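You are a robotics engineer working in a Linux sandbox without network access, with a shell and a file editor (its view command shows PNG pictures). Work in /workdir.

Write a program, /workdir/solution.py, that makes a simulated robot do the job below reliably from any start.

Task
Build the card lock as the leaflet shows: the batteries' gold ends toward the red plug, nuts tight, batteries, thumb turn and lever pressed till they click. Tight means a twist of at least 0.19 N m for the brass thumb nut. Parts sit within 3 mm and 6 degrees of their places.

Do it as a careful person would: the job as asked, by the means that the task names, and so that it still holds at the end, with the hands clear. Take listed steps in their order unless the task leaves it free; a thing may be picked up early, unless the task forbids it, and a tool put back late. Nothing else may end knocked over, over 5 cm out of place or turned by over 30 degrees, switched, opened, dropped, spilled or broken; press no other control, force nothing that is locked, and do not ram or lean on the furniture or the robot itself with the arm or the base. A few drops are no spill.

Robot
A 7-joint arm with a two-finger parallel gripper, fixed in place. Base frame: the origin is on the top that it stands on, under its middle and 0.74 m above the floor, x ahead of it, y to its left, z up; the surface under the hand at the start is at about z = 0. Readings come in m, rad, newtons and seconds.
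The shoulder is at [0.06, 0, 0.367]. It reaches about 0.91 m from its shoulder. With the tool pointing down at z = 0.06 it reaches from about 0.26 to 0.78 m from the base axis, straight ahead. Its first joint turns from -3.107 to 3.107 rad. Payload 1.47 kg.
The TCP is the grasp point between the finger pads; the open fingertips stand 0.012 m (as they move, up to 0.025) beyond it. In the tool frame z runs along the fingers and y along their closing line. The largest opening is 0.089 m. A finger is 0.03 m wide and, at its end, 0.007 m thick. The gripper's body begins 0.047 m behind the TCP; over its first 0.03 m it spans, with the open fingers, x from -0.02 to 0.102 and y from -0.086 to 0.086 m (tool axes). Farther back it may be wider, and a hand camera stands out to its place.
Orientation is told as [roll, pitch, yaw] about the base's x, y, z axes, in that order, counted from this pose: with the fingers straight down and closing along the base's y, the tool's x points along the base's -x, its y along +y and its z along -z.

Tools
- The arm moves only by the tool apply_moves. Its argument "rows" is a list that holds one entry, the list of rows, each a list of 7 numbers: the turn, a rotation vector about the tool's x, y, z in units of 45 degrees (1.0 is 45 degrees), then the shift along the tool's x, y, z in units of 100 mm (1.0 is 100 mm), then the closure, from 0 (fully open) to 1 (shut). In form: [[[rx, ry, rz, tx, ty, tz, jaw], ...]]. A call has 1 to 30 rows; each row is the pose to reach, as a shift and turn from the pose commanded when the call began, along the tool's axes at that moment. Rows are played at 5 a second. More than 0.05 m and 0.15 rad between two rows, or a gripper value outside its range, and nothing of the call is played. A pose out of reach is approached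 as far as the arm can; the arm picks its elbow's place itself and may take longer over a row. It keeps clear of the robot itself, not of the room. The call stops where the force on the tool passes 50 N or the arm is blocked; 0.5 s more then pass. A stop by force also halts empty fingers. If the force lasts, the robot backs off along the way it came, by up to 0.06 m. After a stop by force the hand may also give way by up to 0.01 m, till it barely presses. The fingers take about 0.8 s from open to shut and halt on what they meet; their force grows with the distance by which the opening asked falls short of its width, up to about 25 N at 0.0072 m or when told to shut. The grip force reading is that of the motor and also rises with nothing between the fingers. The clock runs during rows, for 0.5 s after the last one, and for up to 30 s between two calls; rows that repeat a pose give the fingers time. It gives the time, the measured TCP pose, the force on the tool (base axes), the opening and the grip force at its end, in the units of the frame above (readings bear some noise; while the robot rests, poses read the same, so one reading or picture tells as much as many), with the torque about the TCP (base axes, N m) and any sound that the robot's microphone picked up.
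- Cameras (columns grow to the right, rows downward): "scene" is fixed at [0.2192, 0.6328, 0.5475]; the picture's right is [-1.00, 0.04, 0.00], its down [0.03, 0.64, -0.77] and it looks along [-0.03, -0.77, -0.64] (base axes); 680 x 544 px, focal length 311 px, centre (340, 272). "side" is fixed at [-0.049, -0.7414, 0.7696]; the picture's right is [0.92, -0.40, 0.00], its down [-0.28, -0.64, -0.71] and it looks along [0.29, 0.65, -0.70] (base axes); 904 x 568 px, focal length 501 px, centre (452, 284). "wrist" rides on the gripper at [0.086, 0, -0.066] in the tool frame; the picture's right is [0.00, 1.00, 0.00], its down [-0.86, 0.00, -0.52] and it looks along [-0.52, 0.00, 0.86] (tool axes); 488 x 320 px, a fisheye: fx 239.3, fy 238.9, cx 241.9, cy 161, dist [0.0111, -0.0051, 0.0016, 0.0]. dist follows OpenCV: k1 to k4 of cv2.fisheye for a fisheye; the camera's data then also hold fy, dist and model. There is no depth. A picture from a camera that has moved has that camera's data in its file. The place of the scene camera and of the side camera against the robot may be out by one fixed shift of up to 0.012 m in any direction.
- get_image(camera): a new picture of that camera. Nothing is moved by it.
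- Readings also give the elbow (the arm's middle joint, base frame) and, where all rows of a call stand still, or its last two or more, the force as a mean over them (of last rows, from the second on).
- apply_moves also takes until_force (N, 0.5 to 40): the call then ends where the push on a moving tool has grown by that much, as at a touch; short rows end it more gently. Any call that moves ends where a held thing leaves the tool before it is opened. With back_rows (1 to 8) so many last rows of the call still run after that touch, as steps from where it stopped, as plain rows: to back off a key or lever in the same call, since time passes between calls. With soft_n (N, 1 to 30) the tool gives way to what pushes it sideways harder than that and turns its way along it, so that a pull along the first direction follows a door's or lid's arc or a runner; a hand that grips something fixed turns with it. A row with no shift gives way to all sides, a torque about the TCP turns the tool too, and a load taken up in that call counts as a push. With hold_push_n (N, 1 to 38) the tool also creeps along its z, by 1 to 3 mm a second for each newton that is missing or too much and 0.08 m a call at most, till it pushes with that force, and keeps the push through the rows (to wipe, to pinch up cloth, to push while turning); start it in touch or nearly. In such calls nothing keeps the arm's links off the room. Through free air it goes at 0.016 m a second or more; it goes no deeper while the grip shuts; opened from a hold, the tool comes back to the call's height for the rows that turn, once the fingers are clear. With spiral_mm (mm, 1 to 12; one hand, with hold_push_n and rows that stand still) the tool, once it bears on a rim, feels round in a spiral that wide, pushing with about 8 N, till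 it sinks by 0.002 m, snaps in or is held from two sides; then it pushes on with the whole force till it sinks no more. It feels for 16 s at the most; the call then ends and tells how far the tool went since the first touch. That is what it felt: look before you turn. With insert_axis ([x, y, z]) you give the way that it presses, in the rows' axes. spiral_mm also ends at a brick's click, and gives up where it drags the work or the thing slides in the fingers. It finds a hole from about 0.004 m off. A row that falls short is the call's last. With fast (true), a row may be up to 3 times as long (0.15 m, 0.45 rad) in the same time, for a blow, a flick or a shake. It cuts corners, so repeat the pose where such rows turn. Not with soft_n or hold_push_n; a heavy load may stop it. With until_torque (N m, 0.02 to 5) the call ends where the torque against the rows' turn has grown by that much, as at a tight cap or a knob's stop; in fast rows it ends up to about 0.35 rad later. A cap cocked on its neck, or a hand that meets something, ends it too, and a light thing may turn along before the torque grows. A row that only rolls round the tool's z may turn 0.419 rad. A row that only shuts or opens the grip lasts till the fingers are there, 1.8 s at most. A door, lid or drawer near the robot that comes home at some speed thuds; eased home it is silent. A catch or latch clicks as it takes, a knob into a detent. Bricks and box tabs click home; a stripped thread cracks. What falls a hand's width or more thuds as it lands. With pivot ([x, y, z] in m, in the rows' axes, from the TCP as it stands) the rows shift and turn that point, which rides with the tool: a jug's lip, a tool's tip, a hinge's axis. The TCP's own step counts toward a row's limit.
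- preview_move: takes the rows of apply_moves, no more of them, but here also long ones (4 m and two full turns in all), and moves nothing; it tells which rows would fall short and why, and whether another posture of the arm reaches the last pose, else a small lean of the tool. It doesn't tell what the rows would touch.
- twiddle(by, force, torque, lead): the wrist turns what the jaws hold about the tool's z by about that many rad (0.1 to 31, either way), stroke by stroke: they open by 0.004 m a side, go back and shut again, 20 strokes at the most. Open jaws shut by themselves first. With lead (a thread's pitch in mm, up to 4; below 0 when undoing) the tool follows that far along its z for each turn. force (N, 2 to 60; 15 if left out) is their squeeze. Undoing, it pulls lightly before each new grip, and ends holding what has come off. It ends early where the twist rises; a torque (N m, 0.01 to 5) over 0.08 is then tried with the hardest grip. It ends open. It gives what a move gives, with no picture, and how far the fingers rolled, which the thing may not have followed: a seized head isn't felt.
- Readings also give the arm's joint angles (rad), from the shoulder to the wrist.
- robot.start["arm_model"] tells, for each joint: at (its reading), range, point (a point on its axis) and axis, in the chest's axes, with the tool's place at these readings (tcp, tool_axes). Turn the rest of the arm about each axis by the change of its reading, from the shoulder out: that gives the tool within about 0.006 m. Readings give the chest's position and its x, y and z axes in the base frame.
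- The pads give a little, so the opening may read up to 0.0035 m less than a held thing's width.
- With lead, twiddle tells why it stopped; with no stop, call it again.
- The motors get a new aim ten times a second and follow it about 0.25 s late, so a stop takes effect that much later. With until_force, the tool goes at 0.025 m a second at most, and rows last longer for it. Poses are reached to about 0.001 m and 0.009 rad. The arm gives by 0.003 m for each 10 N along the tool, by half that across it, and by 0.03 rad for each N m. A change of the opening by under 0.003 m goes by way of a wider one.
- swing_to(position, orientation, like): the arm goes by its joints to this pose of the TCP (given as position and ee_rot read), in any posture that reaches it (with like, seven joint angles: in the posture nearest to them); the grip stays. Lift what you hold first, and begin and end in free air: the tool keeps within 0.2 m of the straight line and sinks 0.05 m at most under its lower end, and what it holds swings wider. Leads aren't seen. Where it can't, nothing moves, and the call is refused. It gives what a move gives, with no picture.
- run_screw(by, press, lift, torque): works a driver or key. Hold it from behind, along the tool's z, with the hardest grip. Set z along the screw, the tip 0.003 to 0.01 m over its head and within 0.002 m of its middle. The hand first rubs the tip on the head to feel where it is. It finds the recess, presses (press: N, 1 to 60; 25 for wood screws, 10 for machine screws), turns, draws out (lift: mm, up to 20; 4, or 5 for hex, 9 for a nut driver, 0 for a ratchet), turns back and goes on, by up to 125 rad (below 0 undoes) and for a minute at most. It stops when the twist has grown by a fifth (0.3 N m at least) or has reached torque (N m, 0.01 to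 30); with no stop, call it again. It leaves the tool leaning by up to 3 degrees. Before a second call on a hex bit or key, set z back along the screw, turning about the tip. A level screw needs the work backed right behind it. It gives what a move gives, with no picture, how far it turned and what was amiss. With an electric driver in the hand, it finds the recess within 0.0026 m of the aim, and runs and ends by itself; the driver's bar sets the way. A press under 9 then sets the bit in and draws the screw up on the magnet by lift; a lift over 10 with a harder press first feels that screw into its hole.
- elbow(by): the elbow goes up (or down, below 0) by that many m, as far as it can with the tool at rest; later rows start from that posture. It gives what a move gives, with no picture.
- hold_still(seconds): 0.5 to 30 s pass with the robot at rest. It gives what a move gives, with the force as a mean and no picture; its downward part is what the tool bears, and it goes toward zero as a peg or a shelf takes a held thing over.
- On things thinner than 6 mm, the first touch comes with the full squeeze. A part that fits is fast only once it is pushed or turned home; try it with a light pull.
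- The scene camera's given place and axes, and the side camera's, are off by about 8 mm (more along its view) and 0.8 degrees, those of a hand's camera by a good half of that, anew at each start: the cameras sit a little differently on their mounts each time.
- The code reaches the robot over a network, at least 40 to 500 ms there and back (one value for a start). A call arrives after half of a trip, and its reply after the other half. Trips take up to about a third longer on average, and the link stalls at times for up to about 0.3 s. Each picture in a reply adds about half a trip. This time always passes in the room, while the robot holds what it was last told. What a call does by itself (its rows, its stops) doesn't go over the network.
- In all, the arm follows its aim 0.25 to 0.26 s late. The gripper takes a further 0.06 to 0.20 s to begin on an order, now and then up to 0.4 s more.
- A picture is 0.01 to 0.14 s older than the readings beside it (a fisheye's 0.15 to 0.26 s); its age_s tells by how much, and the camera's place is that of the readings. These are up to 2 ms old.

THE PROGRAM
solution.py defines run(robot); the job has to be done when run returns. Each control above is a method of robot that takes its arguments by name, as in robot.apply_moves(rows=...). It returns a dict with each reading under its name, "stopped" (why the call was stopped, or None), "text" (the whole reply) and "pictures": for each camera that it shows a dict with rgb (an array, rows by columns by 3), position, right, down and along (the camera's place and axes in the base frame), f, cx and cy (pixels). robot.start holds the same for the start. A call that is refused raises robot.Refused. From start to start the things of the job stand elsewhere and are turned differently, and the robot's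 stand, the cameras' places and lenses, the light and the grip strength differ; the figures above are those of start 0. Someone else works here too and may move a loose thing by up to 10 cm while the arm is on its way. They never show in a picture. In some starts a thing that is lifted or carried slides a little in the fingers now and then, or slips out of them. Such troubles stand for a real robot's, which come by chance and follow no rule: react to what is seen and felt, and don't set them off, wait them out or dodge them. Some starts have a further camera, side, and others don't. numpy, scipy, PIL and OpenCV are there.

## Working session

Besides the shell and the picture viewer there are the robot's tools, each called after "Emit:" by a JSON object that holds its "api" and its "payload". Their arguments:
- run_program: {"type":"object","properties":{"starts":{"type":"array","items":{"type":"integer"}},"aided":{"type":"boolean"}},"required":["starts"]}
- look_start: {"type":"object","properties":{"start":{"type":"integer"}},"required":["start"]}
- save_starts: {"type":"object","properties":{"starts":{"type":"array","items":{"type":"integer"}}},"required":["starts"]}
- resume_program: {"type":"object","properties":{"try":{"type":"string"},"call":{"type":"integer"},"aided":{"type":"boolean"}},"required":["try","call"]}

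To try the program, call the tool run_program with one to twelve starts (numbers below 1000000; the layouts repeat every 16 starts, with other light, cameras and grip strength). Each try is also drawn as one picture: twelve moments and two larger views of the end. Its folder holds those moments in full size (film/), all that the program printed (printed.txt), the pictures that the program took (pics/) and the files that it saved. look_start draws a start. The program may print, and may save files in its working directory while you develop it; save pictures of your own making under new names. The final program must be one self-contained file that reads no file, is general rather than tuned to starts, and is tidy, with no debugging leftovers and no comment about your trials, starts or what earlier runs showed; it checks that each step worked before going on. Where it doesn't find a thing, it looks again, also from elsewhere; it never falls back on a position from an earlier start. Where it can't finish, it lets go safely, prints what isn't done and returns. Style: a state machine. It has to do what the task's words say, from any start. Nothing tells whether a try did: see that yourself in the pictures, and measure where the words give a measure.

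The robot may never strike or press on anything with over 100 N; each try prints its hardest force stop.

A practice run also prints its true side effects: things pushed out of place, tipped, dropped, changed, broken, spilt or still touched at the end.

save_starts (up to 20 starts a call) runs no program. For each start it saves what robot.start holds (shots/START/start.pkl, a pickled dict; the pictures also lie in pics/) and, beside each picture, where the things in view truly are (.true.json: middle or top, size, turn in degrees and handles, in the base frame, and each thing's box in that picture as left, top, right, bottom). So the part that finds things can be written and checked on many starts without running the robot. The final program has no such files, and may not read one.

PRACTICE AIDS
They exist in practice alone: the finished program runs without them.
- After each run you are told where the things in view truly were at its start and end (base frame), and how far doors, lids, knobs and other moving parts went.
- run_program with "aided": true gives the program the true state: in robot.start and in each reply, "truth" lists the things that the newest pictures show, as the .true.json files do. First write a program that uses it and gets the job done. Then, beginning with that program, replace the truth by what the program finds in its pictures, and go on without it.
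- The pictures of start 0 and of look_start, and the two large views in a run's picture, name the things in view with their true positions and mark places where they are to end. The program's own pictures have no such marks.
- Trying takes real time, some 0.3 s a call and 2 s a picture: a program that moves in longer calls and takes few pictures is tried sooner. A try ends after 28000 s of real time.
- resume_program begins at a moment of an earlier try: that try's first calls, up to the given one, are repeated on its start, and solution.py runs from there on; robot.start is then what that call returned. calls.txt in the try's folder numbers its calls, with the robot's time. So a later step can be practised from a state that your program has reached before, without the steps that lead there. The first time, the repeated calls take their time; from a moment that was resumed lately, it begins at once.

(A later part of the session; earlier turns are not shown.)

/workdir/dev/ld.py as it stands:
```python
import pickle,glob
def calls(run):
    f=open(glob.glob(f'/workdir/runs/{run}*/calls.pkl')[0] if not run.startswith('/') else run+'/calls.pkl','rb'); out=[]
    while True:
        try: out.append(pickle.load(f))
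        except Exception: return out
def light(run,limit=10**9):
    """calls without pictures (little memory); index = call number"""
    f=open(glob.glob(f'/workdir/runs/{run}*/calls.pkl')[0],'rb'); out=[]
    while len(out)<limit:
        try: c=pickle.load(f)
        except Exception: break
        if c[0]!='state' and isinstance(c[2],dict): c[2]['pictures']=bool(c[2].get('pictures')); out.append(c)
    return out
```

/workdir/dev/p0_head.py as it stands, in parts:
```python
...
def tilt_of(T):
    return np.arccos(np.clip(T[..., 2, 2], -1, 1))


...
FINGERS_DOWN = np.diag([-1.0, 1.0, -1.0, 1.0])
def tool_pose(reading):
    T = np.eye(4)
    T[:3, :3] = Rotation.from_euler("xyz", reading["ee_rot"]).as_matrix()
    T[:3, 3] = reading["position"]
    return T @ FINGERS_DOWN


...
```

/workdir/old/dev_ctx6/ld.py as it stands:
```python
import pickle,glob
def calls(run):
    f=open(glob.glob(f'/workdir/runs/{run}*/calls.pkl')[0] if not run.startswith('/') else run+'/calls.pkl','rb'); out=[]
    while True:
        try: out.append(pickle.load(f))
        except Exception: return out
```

```bash
cd /workdir/dev; cat > t111.py <<'E'
exec(open('/workdir/dev/p0_head.py').read()); exec(open('/workdir/dev/ld.py').read())
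import sys
np.set_printoptions(precision=1,suppress=True,linewidth=200)
C=light(sys.argv[1]); lo,hi=int(sys.argv[2]),int(sys.argv[3])
last=None
for n,(nm,kw,r,tag,_) in enumerate(C):
    if 'position' not in r: continue
    tr=[t for t in r.get('truth') or [] if 'battery' in t['name'] and t['centre'][0]<0.19 and abs(t['centre'][1])<.12]
    s=[np.round(np.array(t['centre'])*1e3).tolist() for t in tr]
    if (s and s!=last) or lo<=n<=hi:
        T=tool_pose(r)
        print(n,tag and tag[0],nm[:6],round(r['time']),T[:3,3]*1e3,'lean',np.degrees(tilt_of(T@FINGERS_DOWN)).round(),'w',round(r['grip_width']*1e3),np.array(r['ft_force']),s,r.get('stopped'))
    if s: last=s
E
timeout 250 python3 t111.py 039_start178 488 526 | cut -c1-220
```

```text
0  start 0 [457.   73.2 370.1] lean 0.0 w 89 [-0.1 -0.1 -0.8] [[179.0, 79.0, 9.0], [151.0, -58.0, 7.0]] None
309 take apply_ 521 [167.9 127.8  33.8] lean 8.0 w 14 [-0.4  1.3 -0.1] [[180.0, 78.0, 9.0], [151.0, -58.0, 7.0]] None
310 take apply_ 522 [170.4 126.5  53.6] lean 8.0 w 14 [0.6 0.6 0.2] [[182.0, 77.0, 28.0], [151.0, -58.0, 7.0]] None
311 take apply_ 524 [175.  127.   93.2] lean 8.0 w 14 [-0.3  0.7 -0.7] [[187.0, 78.0, 68.0], [151.0, -58.0, 7.0]] None
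312 set_down swing_ 528 [208.4 164.  172.8] lean 8.0 w 14 [ 0.1  1.4 -1.4] [[151.0, -58.0, 7.0]] None
488 verify swing_ 843 [267.7 -90.2 206.7] lean 23.0 w 89 [-0.1  0.8 -0.1] [[151.0, -58.0, 7.0]] None
489 verify hold_s 844 [267.7 -90.1 206.7] lean 23.0 w 89 [-0.1 -0.2 -0.4] [[151.0, -58.0, 7.0]] None
491 choose apply_ 876 [266.9 -90.2 207.3] lean 23.0 w 0 [-0.4 -1.1  0.7] [[151.0, -58.0, 7.0]] None
492 choose swing_ 885 [267.7 -54.1 158.2] lean 44.0 w 0 [ 0.  -0.3  0.4] [[151.0, -58.0, 7.0]] None
493 choose swing_ 888 [ 364.8 -126.5  249.3] lean 21.0 w 0 [-0.6 -0.8 -0.1] [[151.0, -58.0, 7.0]] None
494 choose swing_ 890 [208.4 -45.8 132.6] lean 22.0 w 0 [-0.8 -0.4 -0.2] [[151.0, -58.0, 7.0]] None
495 choose swing_ 891 [208.4 -45.9 162.9] lean 22.0 w 0 [0.1 0.8 0. ] [[151.0, -58.0, 7.0]] None
496 choose swing_ 892 [190.2 -53.8 119.1] lean 21.0 w 0 [0.4 0.3 0.3] [[151.0, -58.0, 7.0]] None
497 choose swing_ 893 [182.9 -49.5 103.9] lean 21.0 w 0 [0.2 0.2 0.2] [[151.0, -58.0, 7.0]] None
498 choose apply_ 896 [183.  -50.3 143.3] lean 21.0 w 0 [ 0.2 -0.7  0.5] [[151.0, -58.0, 7.0]] None
499 choose swing_ 897 [190.8 -54.1 119.1] lean 21.0 w 0 [ 0.2  0.4 -0.5] [[151.0, -58.0, 7.0]] None
500 choose swing_ 898 [183.1 -49.9 103.6] lean 21.0 w 0 [ 0.4 -0.3  0. ] [[151.0, -58.0, 7.0]] None
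501 choose apply_ 900 [182.6 -50.  144.2] lean 21.0 w 0 [ 0.7  0.1 -0.8] [[151.0, -58.0, 7.0]] None
502 choose swing_ 902 [190.6 -54.6 119.1] lean 21.0 w 0 [0.4 0.4 0.5] [[151.0, -58.0, 7.0]] None
503 choose swing_ 903 [183.1 -49.9 103.8] lean 21.0 w 0 [-0.3 -0.7  0.6] [[151.0, -58.0, 7.0]] None
504 recover apply_ 904 [182.8 -49.9 103.5] lean 21.0 w 6 [ 0.7  0.8 -0.4] [[151.0, -58.0, 7.0]] None
505 recover apply_ 907 [195.9 -61.2 150.2] lean 21.0 w 6 [0.3 0.1 0.2] [[151.0, -58.0, 7.0]] None
506 survey apply_ 909 [195.9 -61.2 150.1] lean 21.0 w 89 [ 0.6 -0.2  0.1] [[151.0, -58.0, 7.0]] None
507 survey swing_ 914 [ 286.9 -101.5  180.3] lean 21.0 w 89 [ 0.5  0.8 -0.4] [[151.0, -58.0, 7.0]] None
508 survey swing_ 916 [197.1 -73.2 121.1] lean 45.0 w 89 [-0.2  0.5 -0.1] [[151.0, -58.0, 7.0]] None
509 survey swing_ 918 [ 198.6 -167.7  175.8] lean 23.0 w 89 [-0.7 -0.2  0.1] [[151.0, -58.0, 7.0]] None
510 survey swing_ 919 [ 166.4 -128.9  145.4] lean 23.0 w 89 [0.2 0.5 0.7] [[151.0, -58.0, 7.0]] None
511 survey hold_s 920 [ 166.7 -129.2  145.5] lean 23.0 w 89 [-0.2 -0.2 -0.3] [[151.0, -58.0, 7.0]] None
513 choose apply_ 952 [ 166.7 -129.2  145.4] lean 23.0 w 0 [-1.  -0.4 -0.6] [[151.0, -58.0, 7.0]] None
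514 choose swing_ 954 [ 171.4 -104.3  160. ] lean 21.0 w 0 [ 0.1  0.  -0.7] [[151.0, -58.0, 7.0]] None
515 choose swing_ 956 [169.4 -47.   88.6] lean 22.0 w 0 [0.1 0.2 0.5] [[151.0, -58.0, 7.0]] None
516 approach hold_s 957 [169.6 -47.2  88.7] lean 22.0 w 0 [ 0.5 -0.3  0.2] [[151.0, -58.0, 7.0]] None
518 approach apply_ 958 [166.2 -44.3  74.3] lean 22.0 w 0 [-0.1 -0.2  0.4] [[151.0, -58.0, 7.0]] None
519 approach apply_ 960 [160.3 -39.7  56.6] lean 22.0 w 0 [-0.7 -0.6 -0.5] [[83.0, -51.0, 7.0]] None
520 approach hold_s 961 [160.2 -39.6  56.6] lean 22.0 w 0 [ 0.2 -0.5 -0.2] [[83.0, -51.0, 7.0]] None
522 approach apply_ 964 [153.6 -34.   36.7] lean 22.0 w 0 [-0.9  0.4 -0.3] [[83.0, -51.0, 7.0]] None
523 approach apply_ 964 [153.6 -33.4  35.7] lean 22.0 w 0 [ 1.2 -1.   0.3] [[83.0, -51.0, 7.0]] None
524 recover apply_ 966 [153.6 -33.4  35.6] lean 22.0 w 6 [-1.2 -0.4 -0.8] [[83.0, -51.0, 7.0]] None
525 recover apply_ 968 [168.7 -46.5  81.7] lean 22.0 w 6 [ 0.   0.2 -0.8] [[83.0, -51.0, 7.0]] None
526 survey apply_ 970 [168.8 -46.4  82.6] lean 22.0 w 89 [ 0.   0.3 -0.1] [[83.0, -51.0, 7.0]] None
```

```bash
cd /workdir/dev; cat p0_head.py p1_shapes.py p1_parts.py
```

```text
"""Builds the card lock: a state machine that finds, fetches, fits and checks each part in the leaflet's order."""
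import itertools
import re
from collections import namedtuple
from contextlib import suppress
from functools import cached_property

import cv2
import numpy as np
from scipy import ndimage
from scipy.sparse.csgraph import dijkstra
from scipy.spatial import ConvexHull
from scipy.spatial.transform import Rotation

MM = 1e-3
PI = np.pi
UP = np.array([0.0, 0.0, 1.0])


# ---------------------------------------------------------------- poses (4 x 4 matrices)

def pose(shift=(0, 0, 0), turn=(0, 0, 0)):
    """The pose with this origin and this rotation vector."""
    T = np.eye(4)
    T[:3, :3] = cv2.Rodrigues(np.array(turn, float))[0]
    T[:3, 3] = shift
    return T


def flat(x, y, z=0.0, yaw=0.0):
    return pose((x, y, z), (0, 0, yaw))


def inverse(T):
    out = np.eye(4)
    out[:3, :3] = T[:3, :3].T
    out[:3, 3] = -T[:3, :3].T @ T[:3, 3]
    return out


def carry(T, points):
    """The points as moved by a pose, or by each of a stack of poses."""
    return np.asarray(points) @ np.swapaxes(T[..., :3, :3], -1, -2) + (T[:3, 3] if T.ndim == 2 else T[..., None, :3, 3])


def turned_about(point, turn):
    return pose(point, turn) @ pose(-np.array(point))


def turn_between(a, b):
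    """The shortest turn from one direction to another."""
    axis = np.cross(a, b) + (1e-12, 0, 0)
    return axis / norm(axis) * np.arctan2(norm(axis), np.dot(a, b))


def shifted(T, by):
    out = T.copy()
    out[:3, 3] += by
    return out


def turn_of(T):
    return Rotation.from_matrix(T[:3, :3]).as_rotvec()


def yaw_of(T):
    return np.arctan2(T[1, 0], T[0, 0])


def tilt_of(T):
    return np.arccos(np.clip(T[..., 2, 2], -1, 1))


def wrap(angle, period=2 * PI):
    return (angle + period / 2) % period - period / 2


def norm(vectors):
    return np.linalg.norm(vectors, axis=-1)


def unit(vectors):
    return vectors / (norm(vectors)[..., None] + 1e-12)


FINGERS_DOWN = np.diag([-1.0, 1.0, -1.0, 1.0])


def tool_pose(reading):
    T = np.eye(4)
    T[:3, :3] = Rotation.from_euler("xyz", reading["ee_rot"]).as_matrix()
    T[:3, 3] = reading["position"]
    return T @ FINGERS_DOWN


def angles_of(T):
    return Rotation.from_matrix((T @ FINGERS_DOWN)[:3, :3]).as_euler("xyz")


# ---------------------------------------------------------------- shapes

CUBE = np.array(list(itertools.product((-1, 0, 1), repeat=3)))


class Solid:
    """A box, or a cylinder about its own z. `edges` names those that show in a picture: top, sides, bottom."""

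    def __init__(self, T, half, is_round=False, paint=None, edges=""):
        self.T, self.back, self.half = T, inverse(T), np.array(half, float)
        self.is_round, self.paint, self.edges = is_round, paint, edges

    def placed(self, T):
        return Solid(T @ self.T, self.half, self.is_round, self.paint, self.edges)

    def distance(self, points):
        """Signed distances from its surface."""
        p = abs(carry(self.back, points))
        if self.is_round:
            d = np.stack([norm(p[..., :2]), p[..., 2]], -1) - self.half[1:]
        else:
            d = p - self.half
        return norm(np.maximum(d, 0)) + np.minimum(d.max(-1), 0)

    def entry(self, eye, points, shrink=0.0):
        """How far along the way from the eye to each point (1 at the point) it is entered; inf where it is missed."""
        half = self.half - shrink
        start = carry(self.back, eye)
        way = carry(self.back, points) - start + 1e-12
        a, b = (-half - start) / way, (half - start) / way
        near, far = np.minimum(a, b).max(-1), np.maximum(a, b).min(-1)
        if self.is_round:
            square = (way[..., :2] ** 2).sum(-1)
            middle = -(way[..., :2] @ start[:2]) / square
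            reach = middle ** 2 - (start[:2] @ start[:2] - half[0] ** 2) / square
            root = np.sqrt(np.maximum(reach, 0))
            near, far = np.maximum(near, middle - root), np.minimum(far, middle + root)
        return np.where((near < far) & (far > 0) & (half.min() > 0), near, np.inf)

    def outline(self, eye, spacing):
        """Points on the edges named, as seen from the eye, and the edges' directions there."""
        hx, hy, hz = self.half
        ex, ey, _ = carry(self.back, eye)

        def spread(half):
            count = int(np.clip(2 * half / spacing, 1, 40))
            return ((np.arange(count) + 1) / (count + 1) * 2 - 1) * half

        rows = []
        for z in [hz] * ("t" in self.edges) + [-hz] * ("b" in self.edges):
            if self.is_round:
                angles = np.linspace(0, 2 * PI, max(8, int(2 * PI * hx / spacing)), endpoint=False)
                rows += [(hx * c, hx * s, z, -s, c, 0) for c, s in zip(np.cos(angles), np.sin(angles))]
            else:
                rows += [(x, y, z, 1, 0, 0) for y in (-hy, hy) for x in spread(hx)]
                rows += [(x, y, z, 0, 1, 0) for x in (-hx, hx) for y in spread(hy)]
        if "s" in self.edges:
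            if self.is_round:
                angles = np.arctan2(ey, ex) + np.array([-1, 1]) * np.arccos(min(1, hx / np.hypot(ex, ey)))
                corners = zip(hx * np.cos(angles), hx * np.sin(angles))
            else:
                corners = [(i * hx, j * hy) for i in (-1, 1) for j in (-1, 1) if (i * ex > hx) != (j * ey > hy)]
            rows += [(x, y, z, 0, 0, 1) for x, y in corners for z in spread(hz)]
        rows = np.array(rows).reshape(-1, 6)
        return carry(self.T, rows[:, :3]), rows[:, 3:] @ self.T[:3, :3].T

    def surface(self, spacing):
        """A grid on its faces: rows of a point, the normal there and the area that the point stands for."""
        counts = np.clip(2 * self.half / spacing, 1 + 3 * self.is_round, 40).astype(int) + 1
        grid = np.array(list(itertools.product(*[np.linspace(-1, 1, count) for count in counts])))
        rows = []
        for axis, side in itertools.product(range(3), (-1, 1)):
            points = grid[grid[:, axis] == side]
            normals = np.tile(side * np.eye(3)[axis], (len(points), 1))
            if self.is_round:
                points[:, :2] = unit(points[:, :2]) * abs(points[:, :2]).max(1, keepdims=True)
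                normals[:, :2] = points[:, :2] * (axis < 2)
            area = np.delete(self.half, axis).prod() * (PI if self.is_round else 4) / len(points)
            rows.append(np.c_[carry(self.T, points * self.half), normals @ self.T[:3, :3].T, np.full(len(points), area)])
        return np.vstack(rows)


Skin = namedtuple("Skin", "points normals areas paints")


def skin_of(solids, spacing):
    """The outer surface of these solids."""
    rows, paints = [], []
    for k, solid in enumerate(solids):
        own = solid.surface(spacing)
        for j, other in enumerate(solids):
            own = own[other.distance(own[:, :3] + 0.1 * MM * own[:, 3:6]) > 0.15 * MM * (j > k)]
        rows.append(own)
        paints += [solid.paint or "mirror"] * len(own)
    rows = np.vstack(rows)
    return Skin(rows[:, :3], rows[:, 3:6], rows[:, 6], np.array(paints))


def box(x, y, length, width, bottom, top, paint=None, edges=""):
    """An upright box; this and the next two take millimetres."""
    half = np.array([length, width, top - bottom]) * MM / 2
    return Solid(flat(x * MM, y * MM, (bottom + top) * MM / 2), half, False, paint, edges)


def drum(x, y, diameter, bottom, top, paint=None, edges=""):
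    half = np.array([diameter, diameter, top - bottom]) * MM / 2
    return Solid(flat(x * MM, y * MM, (bottom + top) * MM / 2), half, True, paint, edges)


def rod(begin, end, diameter, paint=None, edges=""):
    begin, end = np.array(begin) * MM, np.array(end) * MM
    T = pose((begin + end) / 2, turn_between(UP, end - begin))
    return Solid(T, (diameter * MM / 2, diameter * MM / 2, norm(end - begin) / 2), True, paint, edges)


def placed(solids, T):
    return [solid.placed(T) for solid in solids]


def clearance(balls, solids):
    """The least gap between the solids and each set of balls (rows of x, y, z, radius)."""
    gap = np.full(balls.shape[:-2], 1.0)
    low, high = balls.reshape(-1, 4).min(0), balls.reshape(-1, 4).max(0)
    for solid in solids:
        outside = np.maximum(low[:3] - solid.T[:3, 3], solid.T[:3, 3] - high[:3]).clip(0)
        if norm(outside) < norm(solid.half) + high[3] + 0.05:
            gap = np.minimum(gap, (solid.distance(balls[..., :3]) - balls[..., 3]).min(-1))
    return gap


def hidden(points, eye, solids, shrink=0.3 * MM, depth=1.0):
    """Whether a solid lies on the way from the eye to each point, or on `depth` times that way."""
    covered = np.zeros(points.shape[:-1], bool)
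    ways = unit(points - eye)
    for solid in solids:
        centre, size = solid.T[:3, 3] - eye, norm(solid.half - shrink)
        near = ways @ centre > np.sqrt(centre @ centre - size ** 2) if norm(centre) > size else ~covered
        if near.any():
            covered[near] |= solid.entry(eye, points[near], shrink) < depth
    return covered


# ---------------------------------------------------------------- the things of the job
# Each kind is drawn in its own frame, in mm, with z = 0 at its underside. Once fitted, a part's axes are the lock's:
# x runs from the battery end to the hub end, y to the side that the lever points to.

# Where the fingers take a part. At yaw 0 they close along its y; tips is their height and gap their room on each side.
Grip = namedtuple("Grip", "x y yaw width tips gap cost", defaults=(6, 0.0))


class Kind:
    """A sort of thing: what it looks like, the room it takes, how often its shape repeats in a turn, its grips.
    Its twins are the other poses in which it has much the same colours; in as many rolls about its x it is the same."""

    def __init__(self, name, looks, hull, repeats=1, grips=(), count=1, twins=(), rolls=1):
        self.name, self.looks, self.hull, self.repeats, self.grips, self.count = name, looks, hull, repeats, grips, count
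        self.twins = [np.eye(4), *twins]
        self.corners = np.vstack([carry(solid.T, CUBE * solid.half) for solid in looks])
        self.radius, self.height = norm(self.corners[:, :2]).max(), self.corners[:, 2].max()
        self.is_round = looks[0].is_round and repeats > 2
        self.rolls = [turned_about(hull[0].T[:3, 3], (2 * PI * k / rolls, 0, 0)) for k in range(rolls)]

    @cached_property
    def shell(self):
        return skin_of(self.hull, self.radius / 25 + 0.5 * MM)

    @cached_property
    def middle(self):
        return np.average(self.shell.points, 0, self.shell.areas)

    @cached_property
    def facets(self):
        """The normals of its convex hull, each divided by that face's distance from its middle."""
        planes = np.unique(ConvexHull(self.shell.points - self.middle).equations.round(6), axis=0)
        return planes[:, :3] / -planes[:, 3:]

    def falls_to(self, downs):
        """Let go with these directions of its own pointing down, it topples until those returned do."""
        for _ in range(6):
            downs = self.facets[(downs @ self.facets.T).argmax(-1)]
        return unit(downs)

    @cached_property
    def rests(self):
        """Its directions that point down in the ways that it can lie on the table."""
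        return unit(np.unique(self.falls_to(self.facets).round(3), axis=0))

    def standing(self, down):
        """Its pose on the table, with this direction of its own pointing down and its middle over the origin."""
        return pose(UP * ((self.shell.points - self.middle) @ down).max(), turn_between(down, -UP)) @ pose(-self.middle)

    def settled(self, T):
        """The pose that it comes to if it is let go like this over the table."""
        rest = self.standing(self.falls_to(-T[2, :3]))
        turn = turn_between(T[:3, :3] @ rest[2, :3], UP)
        return pose((*carry(T, self.middle)[:2], carry(rest, self.middle)[2]), turn) @ pose(turn=turn_of(T)) @ pose(-self.middle)

    def righted(self, T):
        """The most upright of the poses that are the same as this one."""
        return min((T @ roll for roll in self.rolls), key=tilt_of)


class Thing:
    """Something in the room; grade tells how good the best view of it was, trust how well it matched there."""

    def __init__(self, kind, T, grade=np.inf, trust=1.0):
        self.kind, self.T, self.grade, self.trust = kind, T, grade, trust
        self.area, self.match, self.visits = 0.0, 0.0, 0

    @property
    def is_sure(self):
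        return self.trust > 1.3 - 0.06 * self.visits and self.grade > 2.2

    def looks(self):
        return placed(self.kind.looks, self.T)

    def hull(self):
        return placed(self.kind.hull, self.T)


def pair(size):
    return (-size, size)


def all_round(width, tips):
    return [Grip(0, 0, yaw, width, tips) for yaw in np.arange(12) * PI / 12]


STANDOFFS = ((-3, -17), (-3, 17), (19, 17))
BASE = Kind(
    "lock base",
    [box(0, 0, 360, 100, 0, 45, "wood"), box(0, 0, 312.5, 60.8, 45, 47.5, "plate", "t"),
     drum(100, 0, 22.1, 47, 58.4, "hub", "t"), box(100, 0, 8.1, 8.1, 58.4, 58.4, "dark", "t"), box(50, 0, 7, 4, 47, 86)]
    + [drum(x, 0, 9.6, 47, 70.5) for x in pair(143)] + [drum(x, 0, 5.8, 70.5, 89) for x in pair(143)],
    [box(0, 0, 360, 100, 0, 45), box(0, 0, 410, 30, 0, 6), box(0, 0, 312, 60, 45, 47), drum(100, 0, 22, 47, 58),
     box(50, 0, 7, 4, 47, 86), box(50, 0, 33, 27, 47, 52)]
    + [drum(x, 0, 9.6, 47, 70.5) for x in pair(143)] + [drum(x, 0, 5.8, 70.5, 89) for x in pair(143)]
    + [drum(x, y, 3, 47, 59) for x, y in STANDOFFS] + [drum(x, 0, 4, 47, 56) for x in (-116, -60)])
LEAFLET_SLOPE = pose(turn=(PI / 3, 0, 0))
LEAFLET = Kind(
    "leaflet", [box(0, 153, 420, 306, -3, 0, "paper").placed(LEAFLET_SLOPE), box(0, 96, 420, 193, 0, 3, "paper")],
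    [box(0, 153, 436, 322, -10, 6).placed(LEAFLET_SLOPE), box(0, 96, 426, 199, 0, 5), box(0, 140, 300, 120, 0, 140)])
TRAY = Kind(
    "tray", [box(0, 0, 134, 71, 0, 4, "pine", "t")],
    [box(0, 0, 134, 71, 0, 4)] + [box(x, y, 7, 3, 4, 7) for x in pair(22.5) + pair(59) for y in pair(13.7) + pair(31)], 2)
BLOCK = Kind(
    "spindle's block",
    [box(0, 0, 35.7, 35.7, 0, 18, "pine", "ts"), box(0, 0, 8, 8, 18, 50)],
    [box(0, 0, 36, 36, 0, 19), box(0, 0, 8, 8, 0, 50)], 4)
MOTOR = Kind(
    "motor unit",
    [box(0, 0, 25.8, 41.6, 0, 18, "white", "ts")] + [drum(0, 0, 9, z, z, "dark", "t") for z in (0, 18)]
    + [drum(0, y, 10, 18, 18.7, "steel", "t") for y in pair(13.5)],
    [box(0, 0, 26, 42, 0, 18.5)], 2, [Grip(0, 0, 0, 41.6, 5), Grip(0, 0, PI / 2, 26, 7.5, 6, 0.2)])
SPINDLE = Kind(
    "spindle", [box(0, 0, 8, 8, 0, 44, "steel", "s"), box(0, 0, 5, 5, 44, 46, "steel")], [box(0, 0, 8, 8, 0, 46)], 4,
    [Grip(0, 0, yaw, 8, 24, 10) for yaw in (0, PI / 2)], rolls=2)
CAM = Kind(
    "cam", [drum(0, 0, 31.8, 0, 11, "brass", "ts")] + [box(0, 0, 8.6, 8.6, z, z, "dark", "t") for z in (0, 11)],
    [drum(0, 0, 32, 0, 11)], 4, all_round(31.8, 2.5), twins=[flat(0, 0, 0, k * PI / 12) for k in range(1, 6)], rolls=2)
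BOARD = Kind(
    "reader board",
    [box(0, 0, 34, 46.4, 0, 1.4, "green", "t"), box(0, 0, 16, 18, 1.6, 14, "steel", "t"),
     box(10, -17, 10, 8, 1.6, 7, "white", "t")] + [drum(x - 8, y, 4.5, 1.6, 1.6, None, "t") for x, y in STANDOFFS],
    [box(0, 0, 34, 46, 0, 2), box(0, 0, 16, 18, 0, 14), box(10, -17, 10, 8, 0, 7)], 1,
    [Grip(0, 0, PI / 2, 16, 8.5), Grip(0, 0, 0, 18, 8.5, 6, 0.1)])
HOLDER = Kind(
    "battery holder",
    [box(0, 0, 111.4, 52.3, 0, 2.8, "black", "t"), box(49.8, 0, 5.8, 8.2, 3, 15.6, "red", "t")]
    + [box(x, 0, 2, 52.3, 3, 17, "black", "t") for x in pair(54.7)]
    + [box(x, y, 5.5, 3, 3, 12, "black") for x in (-45, -9, 9, 45) for y in (-24, -6, 6, 24)],
    [box(0, 0, 112, 52, 0, 3), box(0, 0, 23.5, 52, 0, 13)] + [box(x, 0, 14, 52, 0, 16.6) for x in pair(49)], 1,
    [Grip(0, 0, 0, 52, 1.5)])
BATTERY = Kind(
    "battery", [rod((-24.7, 0, 7), (9.7, 0, 7), 13.6, "blue", "sbt"), rod((9.7, 0, 7), (23.4, 0, 7), 13.6, "brass", "st")],
    [rod((-25, 0, 7), (23.5, 0, 7), 14), rod((23.5, 0, 7), (25, 0, 7), 5)], 1,
    [Grip(0, 0, 0, 14, 4.5), Grip(0, 0, 0, 14, 4.5, 3, 0.5)], 4, rolls=72)
COVER = Kind(
    "cover",
    [box(0, 0, 312, 60, 0, 27, "grey", "t"), box(-60, 0, 89, 43.5, 27, 27, "label", "t"),
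     drum(50, 0, 8.6, 27, 27, "dark", "t"), drum(100, 0, 12.5, 27, 27, "dark", "t")]
    + [drum(x, 0, 6.2, 27, 27, "dark", "t") for x in pair(143)],
    [box(0, 0, 312, 60, 0, 27)], 1, [Grip(x, 0, 0, 60, 9, 5, abs(x) / 40) for x in (0, -15, 15)])
NUT = Kind(
    "nut",
    [drum(0, 0, 24.5, 4, 13.7, "brass", "ts"), drum(0, 0, 12.4, 0, 4, "brass")]
    + [drum(0, 0, 5.8, z, z, "dark", "t") for z in (0, 13.7)],
    [drum(0, 0, 24.5, 4, 14), drum(0, 0, 12.5, 0, 4)], 24, all_round(24.5, 3), 2)
THUMB_TURN = Kind(
    "thumb turn", [drum(0, 0, 21.7, 0, 15.5, "steel", "ts"), box(0, 0, 9.4, 30, 15.5, 27, "steel", "t")],
    [drum(0, 0, 22, 0, 15.5), box(0, 0, 9, 32, 15.5, 28.5)], 2, [Grip(0, 0, PI / 2, 9, 16.5, 8)])
LEVER = Kind(
    "lever",
    [drum(0, 0, 24, 0, 38, "steel", "s"), drum(0, 0, 21, 38, 39.7, "steel", "t"),
     rod((0, 12, 30), (0, 100, 30), 15.8, "steel", "s"), drum(0, 105, 15, 0, 33, "steel")],
    [drum(0, 0, 24, 0, 40), rod((0, 0, 30), (0, 113, 30), 16), drum(0, 105, 16, 10, 32), drum(0, 105, 10, 0, 10)], 1,
    [Grip(0, y, PI / 2, 16, 21, 8, abs(y - 40) / 40) for y in (40, 32, 55)], twins=[flat(0, 0.101, 0, PI), flat(0, 0.004), flat(0, -0.004)])

# The leaflet's steps: a part, its seat on the lock, how far above the seat it first meets the lock (rise) and comes to
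# rest (rest), and how it is made fast from there. A part with play on its seat has to be centred to within `leeway`;
# the thumb turn's catch only holds if the cover's hole is centred on the tail pin.
Step = namedtuple("Step", "kind seat rise rest fastening leeway", defaults=(0.0, None, None))
TAIL_PIN = np.array([0.05, 0, 0.047])
STEPS = ([Step(MOTOR, flat(0.05, 0, 0.047), 0.039, leeway=0.0016), Step(SPINDLE, flat(0.1, 0, 0.047), 0.011),
          Step(CAM, flat(0.1, 0, 0.058), 0.035), Step(BOARD, flat(0.008, 0, 0.052), 0.008),
          Step(HOLDER, flat(-0.074, 0, 0.047), 0.009)]
         + [Step(BATTERY, flat(-0.074 + x, y, 0.0507), 0.0135, 0.0047, "press") for x in pair(0.027) for y in pair(0.015)]
         + [Step(COVER, flat(0, 0, 0.047), 0.046, leeway=0.00045)]
         + [Step(NUT, flat(x, 0, 0.074), 0.0155, 0.0065, "thread") for x in pair(0.143)]
         + [Step(THUMB_TURN, flat(0.05, 0, 0.074), 0.014, 0.001, "push"),
            Step(LEVER, flat(0.1, 0, 0.074), 0.019, 0.001, "push")])
```

```bash
cd /workdir/dev; cat p3_kin.py p4_arm.py
```

```text
# ---------------------------------------------------------------- the robot's body

SHOULDER = np.array([0.06, 0.0, 0.367])
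UPPER_ARM = np.array([0.0525, 0.0, 0.293])
FOREARM = np.array([-0.0775, 0.0, 0.3425])
WRIST_TO_TCP = np.array([-0.076, 0.0, 0.247])
JOINT_LOW = np.array([-2.9, -1.5, -2.9, 0.6, -2.98, -1.2, -2.95])
JOINT_HIGH = np.array([2.9, 1.9, 2.9, 3.1, 2.98, 2.0, 2.95])
WIDEST = 0.0887
# The robot's plate, its foot, its column with the margin that the robot keeps from it, and the post behind.
STAND = [box(0, 43, 277, 347, 68, 100), drum(0, 0, 226, 0, 70), drum(60, 0, 142, 100, 430),
         drum(-90, 170, 90, 100, 1500)]


def about(axis, angles):
    """Rotation matrices about the y (1) or the z axis (2)."""
    c, s = np.cos(angles), np.sin(angles)
    R = np.zeros(np.shape(angles) + (3, 3))
    i, j = (axis + 1) % 3, (axis + 2) % 3
    R[..., axis, axis], R[..., i, i], R[..., j, j], R[..., j, i], R[..., i, j] = 1, c, c, s, -s
    return R


def links(q):
    """For rows of joint angles: the elbow, the wrist, the forearm's axes and the tool's pose."""
    upper = about(2, q[:, 0]) @ about(1, q[:, 1]) @ about(2, q[:, 2])
    fore = upper @ about(1, q[:, 3])
    hand = fore @ about(2, q[:, 4]) @ about(1, q[:, 5])
    elbow = SHOULDER + upper @ UPPER_ARM
    wrist = elbow + fore @ FOREARM
    T = np.tile(np.eye(4), (len(q), 1, 1))
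    T[:, :3, :3], T[:, :3, 3] = hand @ about(2, q[:, 6] + PI), wrist + hand @ WRIST_TO_TCP
    return elbow, wrist, fore, T


def postures(T):
    """The joint angles that give this tool pose, one row for each of many places of the elbow."""
    def axes(a, b):
        return np.stack([a, b, np.cross(a, b)], -1)

    q7 = np.tile(np.linspace(JOINT_LOW[6], JOINT_HIGH[6], 170), 2)
    side = np.repeat([1.0, -1.0], len(q7) // 2)
    hand = T[:3, :3] @ about(2, -q7 - PI)
    reach = T[:3, 3] - hand @ WRIST_TO_TCP - SHOULDER
    bend = (norm(reach) ** 2 - UPPER_ARM @ UPPER_ARM - FOREARM @ FOREARM) / (2 * norm(UPPER_ARM) * norm(FOREARM))
    q4 = np.arccos(bend.clip(-1, 1)) + np.arctan2(*UPPER_ARM[::2]) - np.arctan2(*FOREARM[::2])
    own_line, own_forearm = unit(UPPER_ARM + about(1, q4) @ FOREARM), about(1, q4)[:, :, 2]
    along = (own_line * own_forearm).sum(1)
    own_aside = own_forearm - along[:, None] * own_line
    line, hinge = unit(reach), hand[:, :, 1]
    slant = (line * hinge).sum(1)
    square = hinge - slant[:, None] * line
    swivel = -along * slant / (norm(own_aside) * norm(square) + 1e-12)
    aside = (swivel[:, None] * unit(square)
             + (side * np.sqrt(1 - swivel.clip(-1, 1) ** 2))[:, None] * np.cross(line, unit(square)))
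    upper = axes(line, aside) @ axes(own_line, unit(own_aside)).transpose(0, 2, 1)
    wrist = (upper @ about(1, q4)).transpose(0, 2, 1) @ hand
    q = np.stack([np.arctan2(upper[:, 1, 2], upper[:, 0, 2]), np.arccos(upper[:, 2, 2].clip(-1, 1)),
                  np.arctan2(upper[:, 2, 1], -upper[:, 2, 0]), q4, np.arctan2(-wrist[:, 0, 1], wrist[:, 1, 1]),
                  np.arctan2(-wrist[:, 2, 0], wrist[:, 2, 2]), q7], 1)[(abs(bend) < 1) & (abs(swivel) < 1)]
    mirrored = q.copy()
    mirrored[:, [0, 2]], mirrored[:, 1] = wrap(q[:, [0, 2]] + PI), -q[:, 1]
    q = np.vstack([q, mirrored])
    return q[((q >= JOINT_LOW) & (q <= JOINT_HIGH)).all(1)]


def is_awkward(q):
    """Whether the wrist is both turned and nearly straight, where the robot often finds no way to a posture."""
    return (abs(q[:, 5]) < 0.3) & (abs(q[:, 4]) > 0.6)


def strain(q):
    """How far postures are from the plain one, with the elbow up and the joints clear of their ends."""
    room = np.minimum(q - JOINT_LOW, JOINT_HIGH - q)
    cramped = (1 - room / [0.3, 0.3, 0.3, 0.1, 0.3, 0.3, 0.4]).clip(0).sum(1)
    return 0.6 * abs(q[:, 2]) + 0.4 * abs(q[:, 4]) + 0.5 * cramped + is_awkward(q)


def stops_between(a, b):
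    """Postures on the straight way in joint space to which the robot swings without a detour, the best first."""
    q = np.linspace(a, b, int(abs(b - a)[:6].max() / 0.15) + 2)
    points, ranked = links(q)[3][:, :3, 3], []
    for k in range(1, len(q)):
        stray = norm(points[:k + 1] - np.linspace(points[0], points[k], k + 1)).max()
        sink = min(points[0, 2], points[k, 2]) - points[:k + 1, 2].min()
        if k == 1 or stray < 0.1 and sink < 0.02 and k < 15:
            ranked.append((k < len(q) - 1 and (k > 8 or is_awkward(q)[k]), -k))
    return [q[-k] for _, k in sorted(ranked)]


def fingertip(width):
    """How far the fingertips stand beyond the TCP at this opening."""
    return np.sqrt(0.055 ** 2 - (width / 2 - 0.0089) ** 2) - 0.030


def finger_balls(width):
    """The fingers as balls, in the tool's frame."""
    pad, tip = width / 2 / MM, fingertip(width) / MM
    rows = [(x, pad + 3.5, tip - back, 3.5) for x in (-13, -6.5, 0, 6.5, 13) for back in (3.5, 12)]
    rows += [(x, pad + 6, tip - back, 6) for x in (-10, 0, 10) for back in (22, 32)]
    rows += [(x, pad + 10, tip - 46, 10) for x in (-6, 6)] + [(x, pad + 25, tip - 61, 13) for x in (-4, 4)]
    bulge = np.arcsin((pad - 8.9) / 55) + 0.33
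    rows += [(x, 35 + 51 * np.sin(bulge), 51 * np.cos(bulge) - 91, 9.5) for x in (-3, 3)]
    rows += [(0, (pad + 26 + 35) / 2, (tip - 61 - 91) / 2, 20)]
    return np.vstack([rows, np.array(rows) * [1, -1, 1, 1]]) * MM


BODY_BALLS = np.array([(0, 20, -70, 20), (0, -20, -70, 20), (0, 18, -107, 36), (0, -18, -107, 36), (0, 0, -140, 45),
                       (0, 0, -180, 45), (0, 0, -225, 50), (-48, 0, -120, 25), (-48, 0, -145, 25), (92, 0, -81, 23),
                       (65, 0, -108, 15), (0, 46, -145, 38), (0, -46, -145, 38)]) * MM
# The robot keeps these from its own body as well.
MARGIN_BALLS = np.array([(5, 25, -61, 29), (5, -25, -61, 29), (-44, 0, -94, 28), (-8, 14, -103, 40), (-8, -14, -103, 40)]) * MM


def hand_balls(width):
    return np.vstack([finger_balls(width), BODY_BALLS])


def balls_at(T, balls):
    """The balls carried by one pose or by a stack of them."""
    centres = carry(T, balls[:, :3])
    return np.concatenate([centres, np.broadcast_to(balls[:, 3:], centres.shape[:-1] + (1,))], -1)


def arm_balls(q):
    """The forearm and the wrist as balls, for rows of joint angles."""
    elbow, wrist, fore, _ = links(q)
    centres = np.stack([elbow, wrist - 0.24 * fore[:, :, 2], wrist - 0.16 * fore[:, :, 2],
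                        wrist - 0.08 * fore[:, :, 2], wrist], 1)
    sizes = np.broadcast_to(np.array([0.07, 0.05, 0.05, 0.055, 0.06])[:, None], (len(q), 5, 1))
    return np.concatenate([centres, sizes], -1)


class Space:
    """The postures and the ways that are open to the arm among some solids; the hand and its load are given as balls.
    Shunned postures are those that the robot has refused or failed to work from."""

    TRAVEL = np.array([1, 1.5, 0.7, 1.5, 0.4, 0.5, 0.2])
    MARGIN = 0.022

    def __init__(self, balls, solids, shunned):
        self.balls, self.solids, self.shunned = balls, solids, np.reshape(shunned, (-1, 7))

    def gaps(self, q):
        """For rows of joint angles: the least gap to the robot's own body, and that to the solids."""
        moving = np.concatenate([balls_at(links(q)[3], self.balls), arm_balls(q)], 1)
        housing = SHOULDER + 0.05 * about(2, q[:, 0])[:, :, 1]
        own = [(norm(moving[..., :3] - housing[:, None]) - moving[..., 3]).min(1) - 0.078,
               clearance(moving, STAND), clearance(balls_at(links(q)[3], MARGIN_BALLS), STAND)]
        return np.min(own, 0), clearance(moving, self.solids)

    def is_shunned(self, q):
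        return (abs(q[:, None] - self.shunned).max(-1) < 0.2).any(1)

    def posture(self, T, near=None, pull=3.0, margin=0.002, unlike=()):
        """The easiest clear posture for this pose, drawn toward a given one and unlike some others, and its cost."""
        q = postures(T)
        q = q[~self.is_shunned(q) & (abs(q[:, None] - np.reshape(unlike, (-1, 7))).max(-1) > 0.5).all(1)]
        costs = strain(q) + (0 if near is None else pull * norm(q - near))
        order = np.argsort(costs)
        for batch in (order[:6], order[6::3]):
            if len(batch):
                own, _ = Space(self.balls, [], []).gaps(q[batch])
                good = (own > margin) & (clearance(arm_balls(q[batch]), self.solids) > 0.015)
                if good.any():
                    return q[batch[good.argmax()]], costs[batch[good.argmax()]]
        return None, np.inf

    def is_clear(self, a, b):
        """Whether the straight way in joint space keeps clear; close to its ends it may be as tight as they are."""
        count = int(norm((b - a) * [1, 1, 0.7, 0.8, 0.4, 0.5, 0.3]) / 0.03) + 3
        q = a + np.linspace(0, 1, count)[:, None] * (b - a)
        if (links(q)[3][:, 2, 2] > -0.35).any() or (self.is_shunned(q) & (abs(q - a).max(1) > 0.3)).any():
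            return False
        eased = 0.002 * np.arange(count)
        return all((gap > np.minimum(wanted, np.minimum(gap[0] + eased, gap[-1] + eased[::-1]) - 0.004)).all()
                   for gap, wanted in zip(self.gaps(q), (0.01, self.MARGIN)))

    def stations(self, start, goal):
        """Postures above the two ends and between them, and a few in the open."""
        wishes = []
        for q, T in zip((start, goal), links(np.array([start, goal]))[3]):
            out = (T[:3, 3] - SHOULDER) * [1, 1, 0]
            spans = {0, *np.clip(0.33 - norm(out), -np.array((0.02, 0.05, 0.1, 1)), (0.02, 0.05, 0.1, 1))}
            wishes += [(shifted(T, rise * UP + span * unit(out)), q) for rise in (0, 0.03, 0.08, 0.16, 0.26) for span in spans]
        for q in (start + share * (goal - start) for share in (0.25, 0.5, 0.75)):
            T = links(q[None])[3][0]
            wishes += [(shifted(T, (height - T[2, 3]) * UP), q) for height in (0.16, 0.25, 0.35)]
        for azimuth, height, roll in itertools.product((-1.0, 0.0, 1.0), (0.2, 0.33), (-2, 0, 2)):
            wishes.append((flat(0.06, 0, height, azimuth) @ flat(0.33, 0, 0, PI + roll) @ FINGERS_DOWN, None))
        found = [self.posture(T, q, margin=0.012)[0] for T, q in wishes]
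        return np.reshape([q for q in found if q is not None], (-1, 7))

    def scatter(self, start, goal, rng):
        """Random postures round the straight way, most of them near its ends."""
        shares = rng.uniform(-0.5, 1.5, (400, 1)).clip(0, 1)
        q = start + shares * (goal - start) + rng.normal(size=(400, 7)) * rng.uniform(0.05, 0.4, (400, 1))
        return q[((q > JOINT_LOW) & (q < JOINT_HIGH)).all(1)]

    def route(self, start, goal):
        """Postures that lead from start to goal on clear straight ways, or None."""
        if self.is_clear(start, goal):
            return [goal]
        nodes, verdicts, rng = np.array([start, goal]), {}, np.random.default_rng(0)
        for attempt in range(4):
            more = self.scatter(start, goal, rng) if attempt else self.stations(start, goal)
            own, other = self.gaps(more)
            usable = (own > 0.012) & (other > self.MARGIN) & ~self.is_shunned(more) & ~is_awkward(more)
            nodes = np.vstack([nodes, more[usable][:80]])
            lengths = norm((nodes[:, None] - nodes) * self.TRAVEL) + 0.25
            for (i, j), clear in verdicts.items():
                lengths[i, j] = lengths[j, i] = lengths[i, j] if clear else np.inf
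            for _ in range(250):
                total, before = dijkstra(lengths, indices=1, return_predecessors=True)
                if not np.isfinite(total[0]):
                    break
                path = [0]
                while path[-1] != 1:
                    path.append(before[path[-1]])
                for i, j in zip(path, path[1:]):
                    verdicts[i, j] = verdicts.get((i, j)) or self.is_clear(nodes[i], nodes[j])
                    if not verdicts[i, j]:
                        lengths[i, j] = lengths[j, i] = np.inf
                        break
                else:
                    return list(nodes[path[1:]])
        return None


# ---------------------------------------------------------------- driving the arm

class Setback(Exception):
    """A move or a check didn't work out."""


class OutOfReach(Setback):
    """The arm couldn't follow a straight move from its present posture."""


class Arm:
    """The robot's controls in terms of poses. `aim` is the pose commanded, `at` the pose measured."""

    def __init__(self, robot):
        self.robot, self.jaw, self.has_clicked = robot, 0.0, False
        self.note(robot.start)
        self.aim = self.at.copy()

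    def note(self, reply):
        self.at, self.q = tool_pose(reply), np.array(reply["joint angles"])
        self.width, self.force = reply["grip_width"], np.array(reply["ft_force"])
        self.stopped = reply["stopped"] or ""
        self.fell_short = any("out of reach" in name for name in reply)
        for sound in re.findall("snap|click|pop", str(reply.get("heard"))):
            self.has_clicked = sound != "pop"

    def call(self, control, **arguments):
        self.note(getattr(self.robot, control)(**arguments))
        if self.stopped or self.fell_short:
            self.aim = self.at.copy()
        if "left the tool" in self.stopped:
            raise Setback("the part slipped out of the fingers")
        if self.fell_short:
            raise OutOfReach("a pose was out of reach")

    def move(self, T, step=0.015, rest=1, **options):
        """Goes straight to the pose; tells whether it got there without a stop."""
        way = inverse(self.aim) @ T
        turn, shift = turn_of(way), way[:3, 3]
        count = max(1, int(np.ceil(max(norm(shift) / step, norm(turn) / 0.1))))
        done = min(count, 30 - rest)
        rows = [[*(turn * k / count / (PI / 4)).tolist(), *(shift * k / count / 0.1).tolist(), self.jaw]
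                for k in range(1, done + 1)]
        self.call("apply_moves", rows=[rows + rows[-1:] * rest], **options)
        if self.stopped:
            return False
        self.aim = self.aim @ pose(shift * done / count, turn * done / count)
        return done == count or self.move(T, step, rest, **options)

    def must_move(self, T, **options):
        if not self.move(T, **options):
            raise Setback(f"the hand was stopped: {self.stopped}")

    def rise(self, height, **options):
        self.must_move(shifted(self.aim, UP * height), **options)

    def retreat(self, distance):
        """Backs off along the fingers or, where that can't be done, upward."""
        for way in (-self.aim[:3, 2], UP):
            with suppress(OutOfReach):
                if self.move(shifted(self.aim, way * distance), 0.008, until_force=10.0):
                    return

    def push(self, T, force, step=0.0015):
        """Goes toward the pose until the push has grown to this force, and then stops leaning."""
        if self.move(T, step, until_force=force) and norm((self.aim - self.at)[:3, 3]) > 0.002:
            self.move(self.at)

    def corrected(self, T, gain=0.8):
        """The pose to command for T, given how far the hand now lies off its aim."""
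        off = inverse(self.at) @ self.aim
        return T @ pose(gain * off[:3, 3].clip(-0.003, 0.003), gain * turn_of(off).clip(-0.02, 0.02))

    def swing(self, q):
        """Goes to a posture close by; tells whether the robot agreed to."""
        T = links(q[None])[3][0]
        try:
            self.call("swing_to", position=T[:3, 3].tolist(), orientation=angles_of(T).tolist(), like=q.tolist())
        except self.robot.Refused:
            return False
        if self.stopped:
            raise Setback(f"the arm was stopped: {self.stopped}")
        self.aim = T
        return True

    def sweep(self, goal):
        """Goes straight in joint space, in swings that leave the robot no choice of way; tells whether it got there."""
        start = self.q
        while start is not None and norm(start - goal) > 1e-6:
            start = next((q for q in stops_between(start, goal)[:12] if self.swing(q)), None)
        return start is not None

    def open_to(self, width):
        jaw = float(np.clip(1 - width / WIDEST, 0, 1))
        if jaw != self.jaw:
            self.jaw = jaw
            self.move(self.aim)

    def screw(self, torque):
        """Turns what is between the fingers for a while; tells whether the twist has reached the torque."""
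        self.call("twiddle", by=31.0, force=15.0, torque=torque, lead=1.0)
        self.aim, self.jaw = self.at.copy(), 1 - self.width / WIDEST
        if self.width < 0.015:
            raise Setback("the fingers lost what they were turning")
        return "torque asked for" in self.stopped

    def picture(self):
        self.call("hold_still", seconds=0.5)
        return self.robot.get_image(camera="wrist")["pictures"]["wrist"]["rgb"]
```

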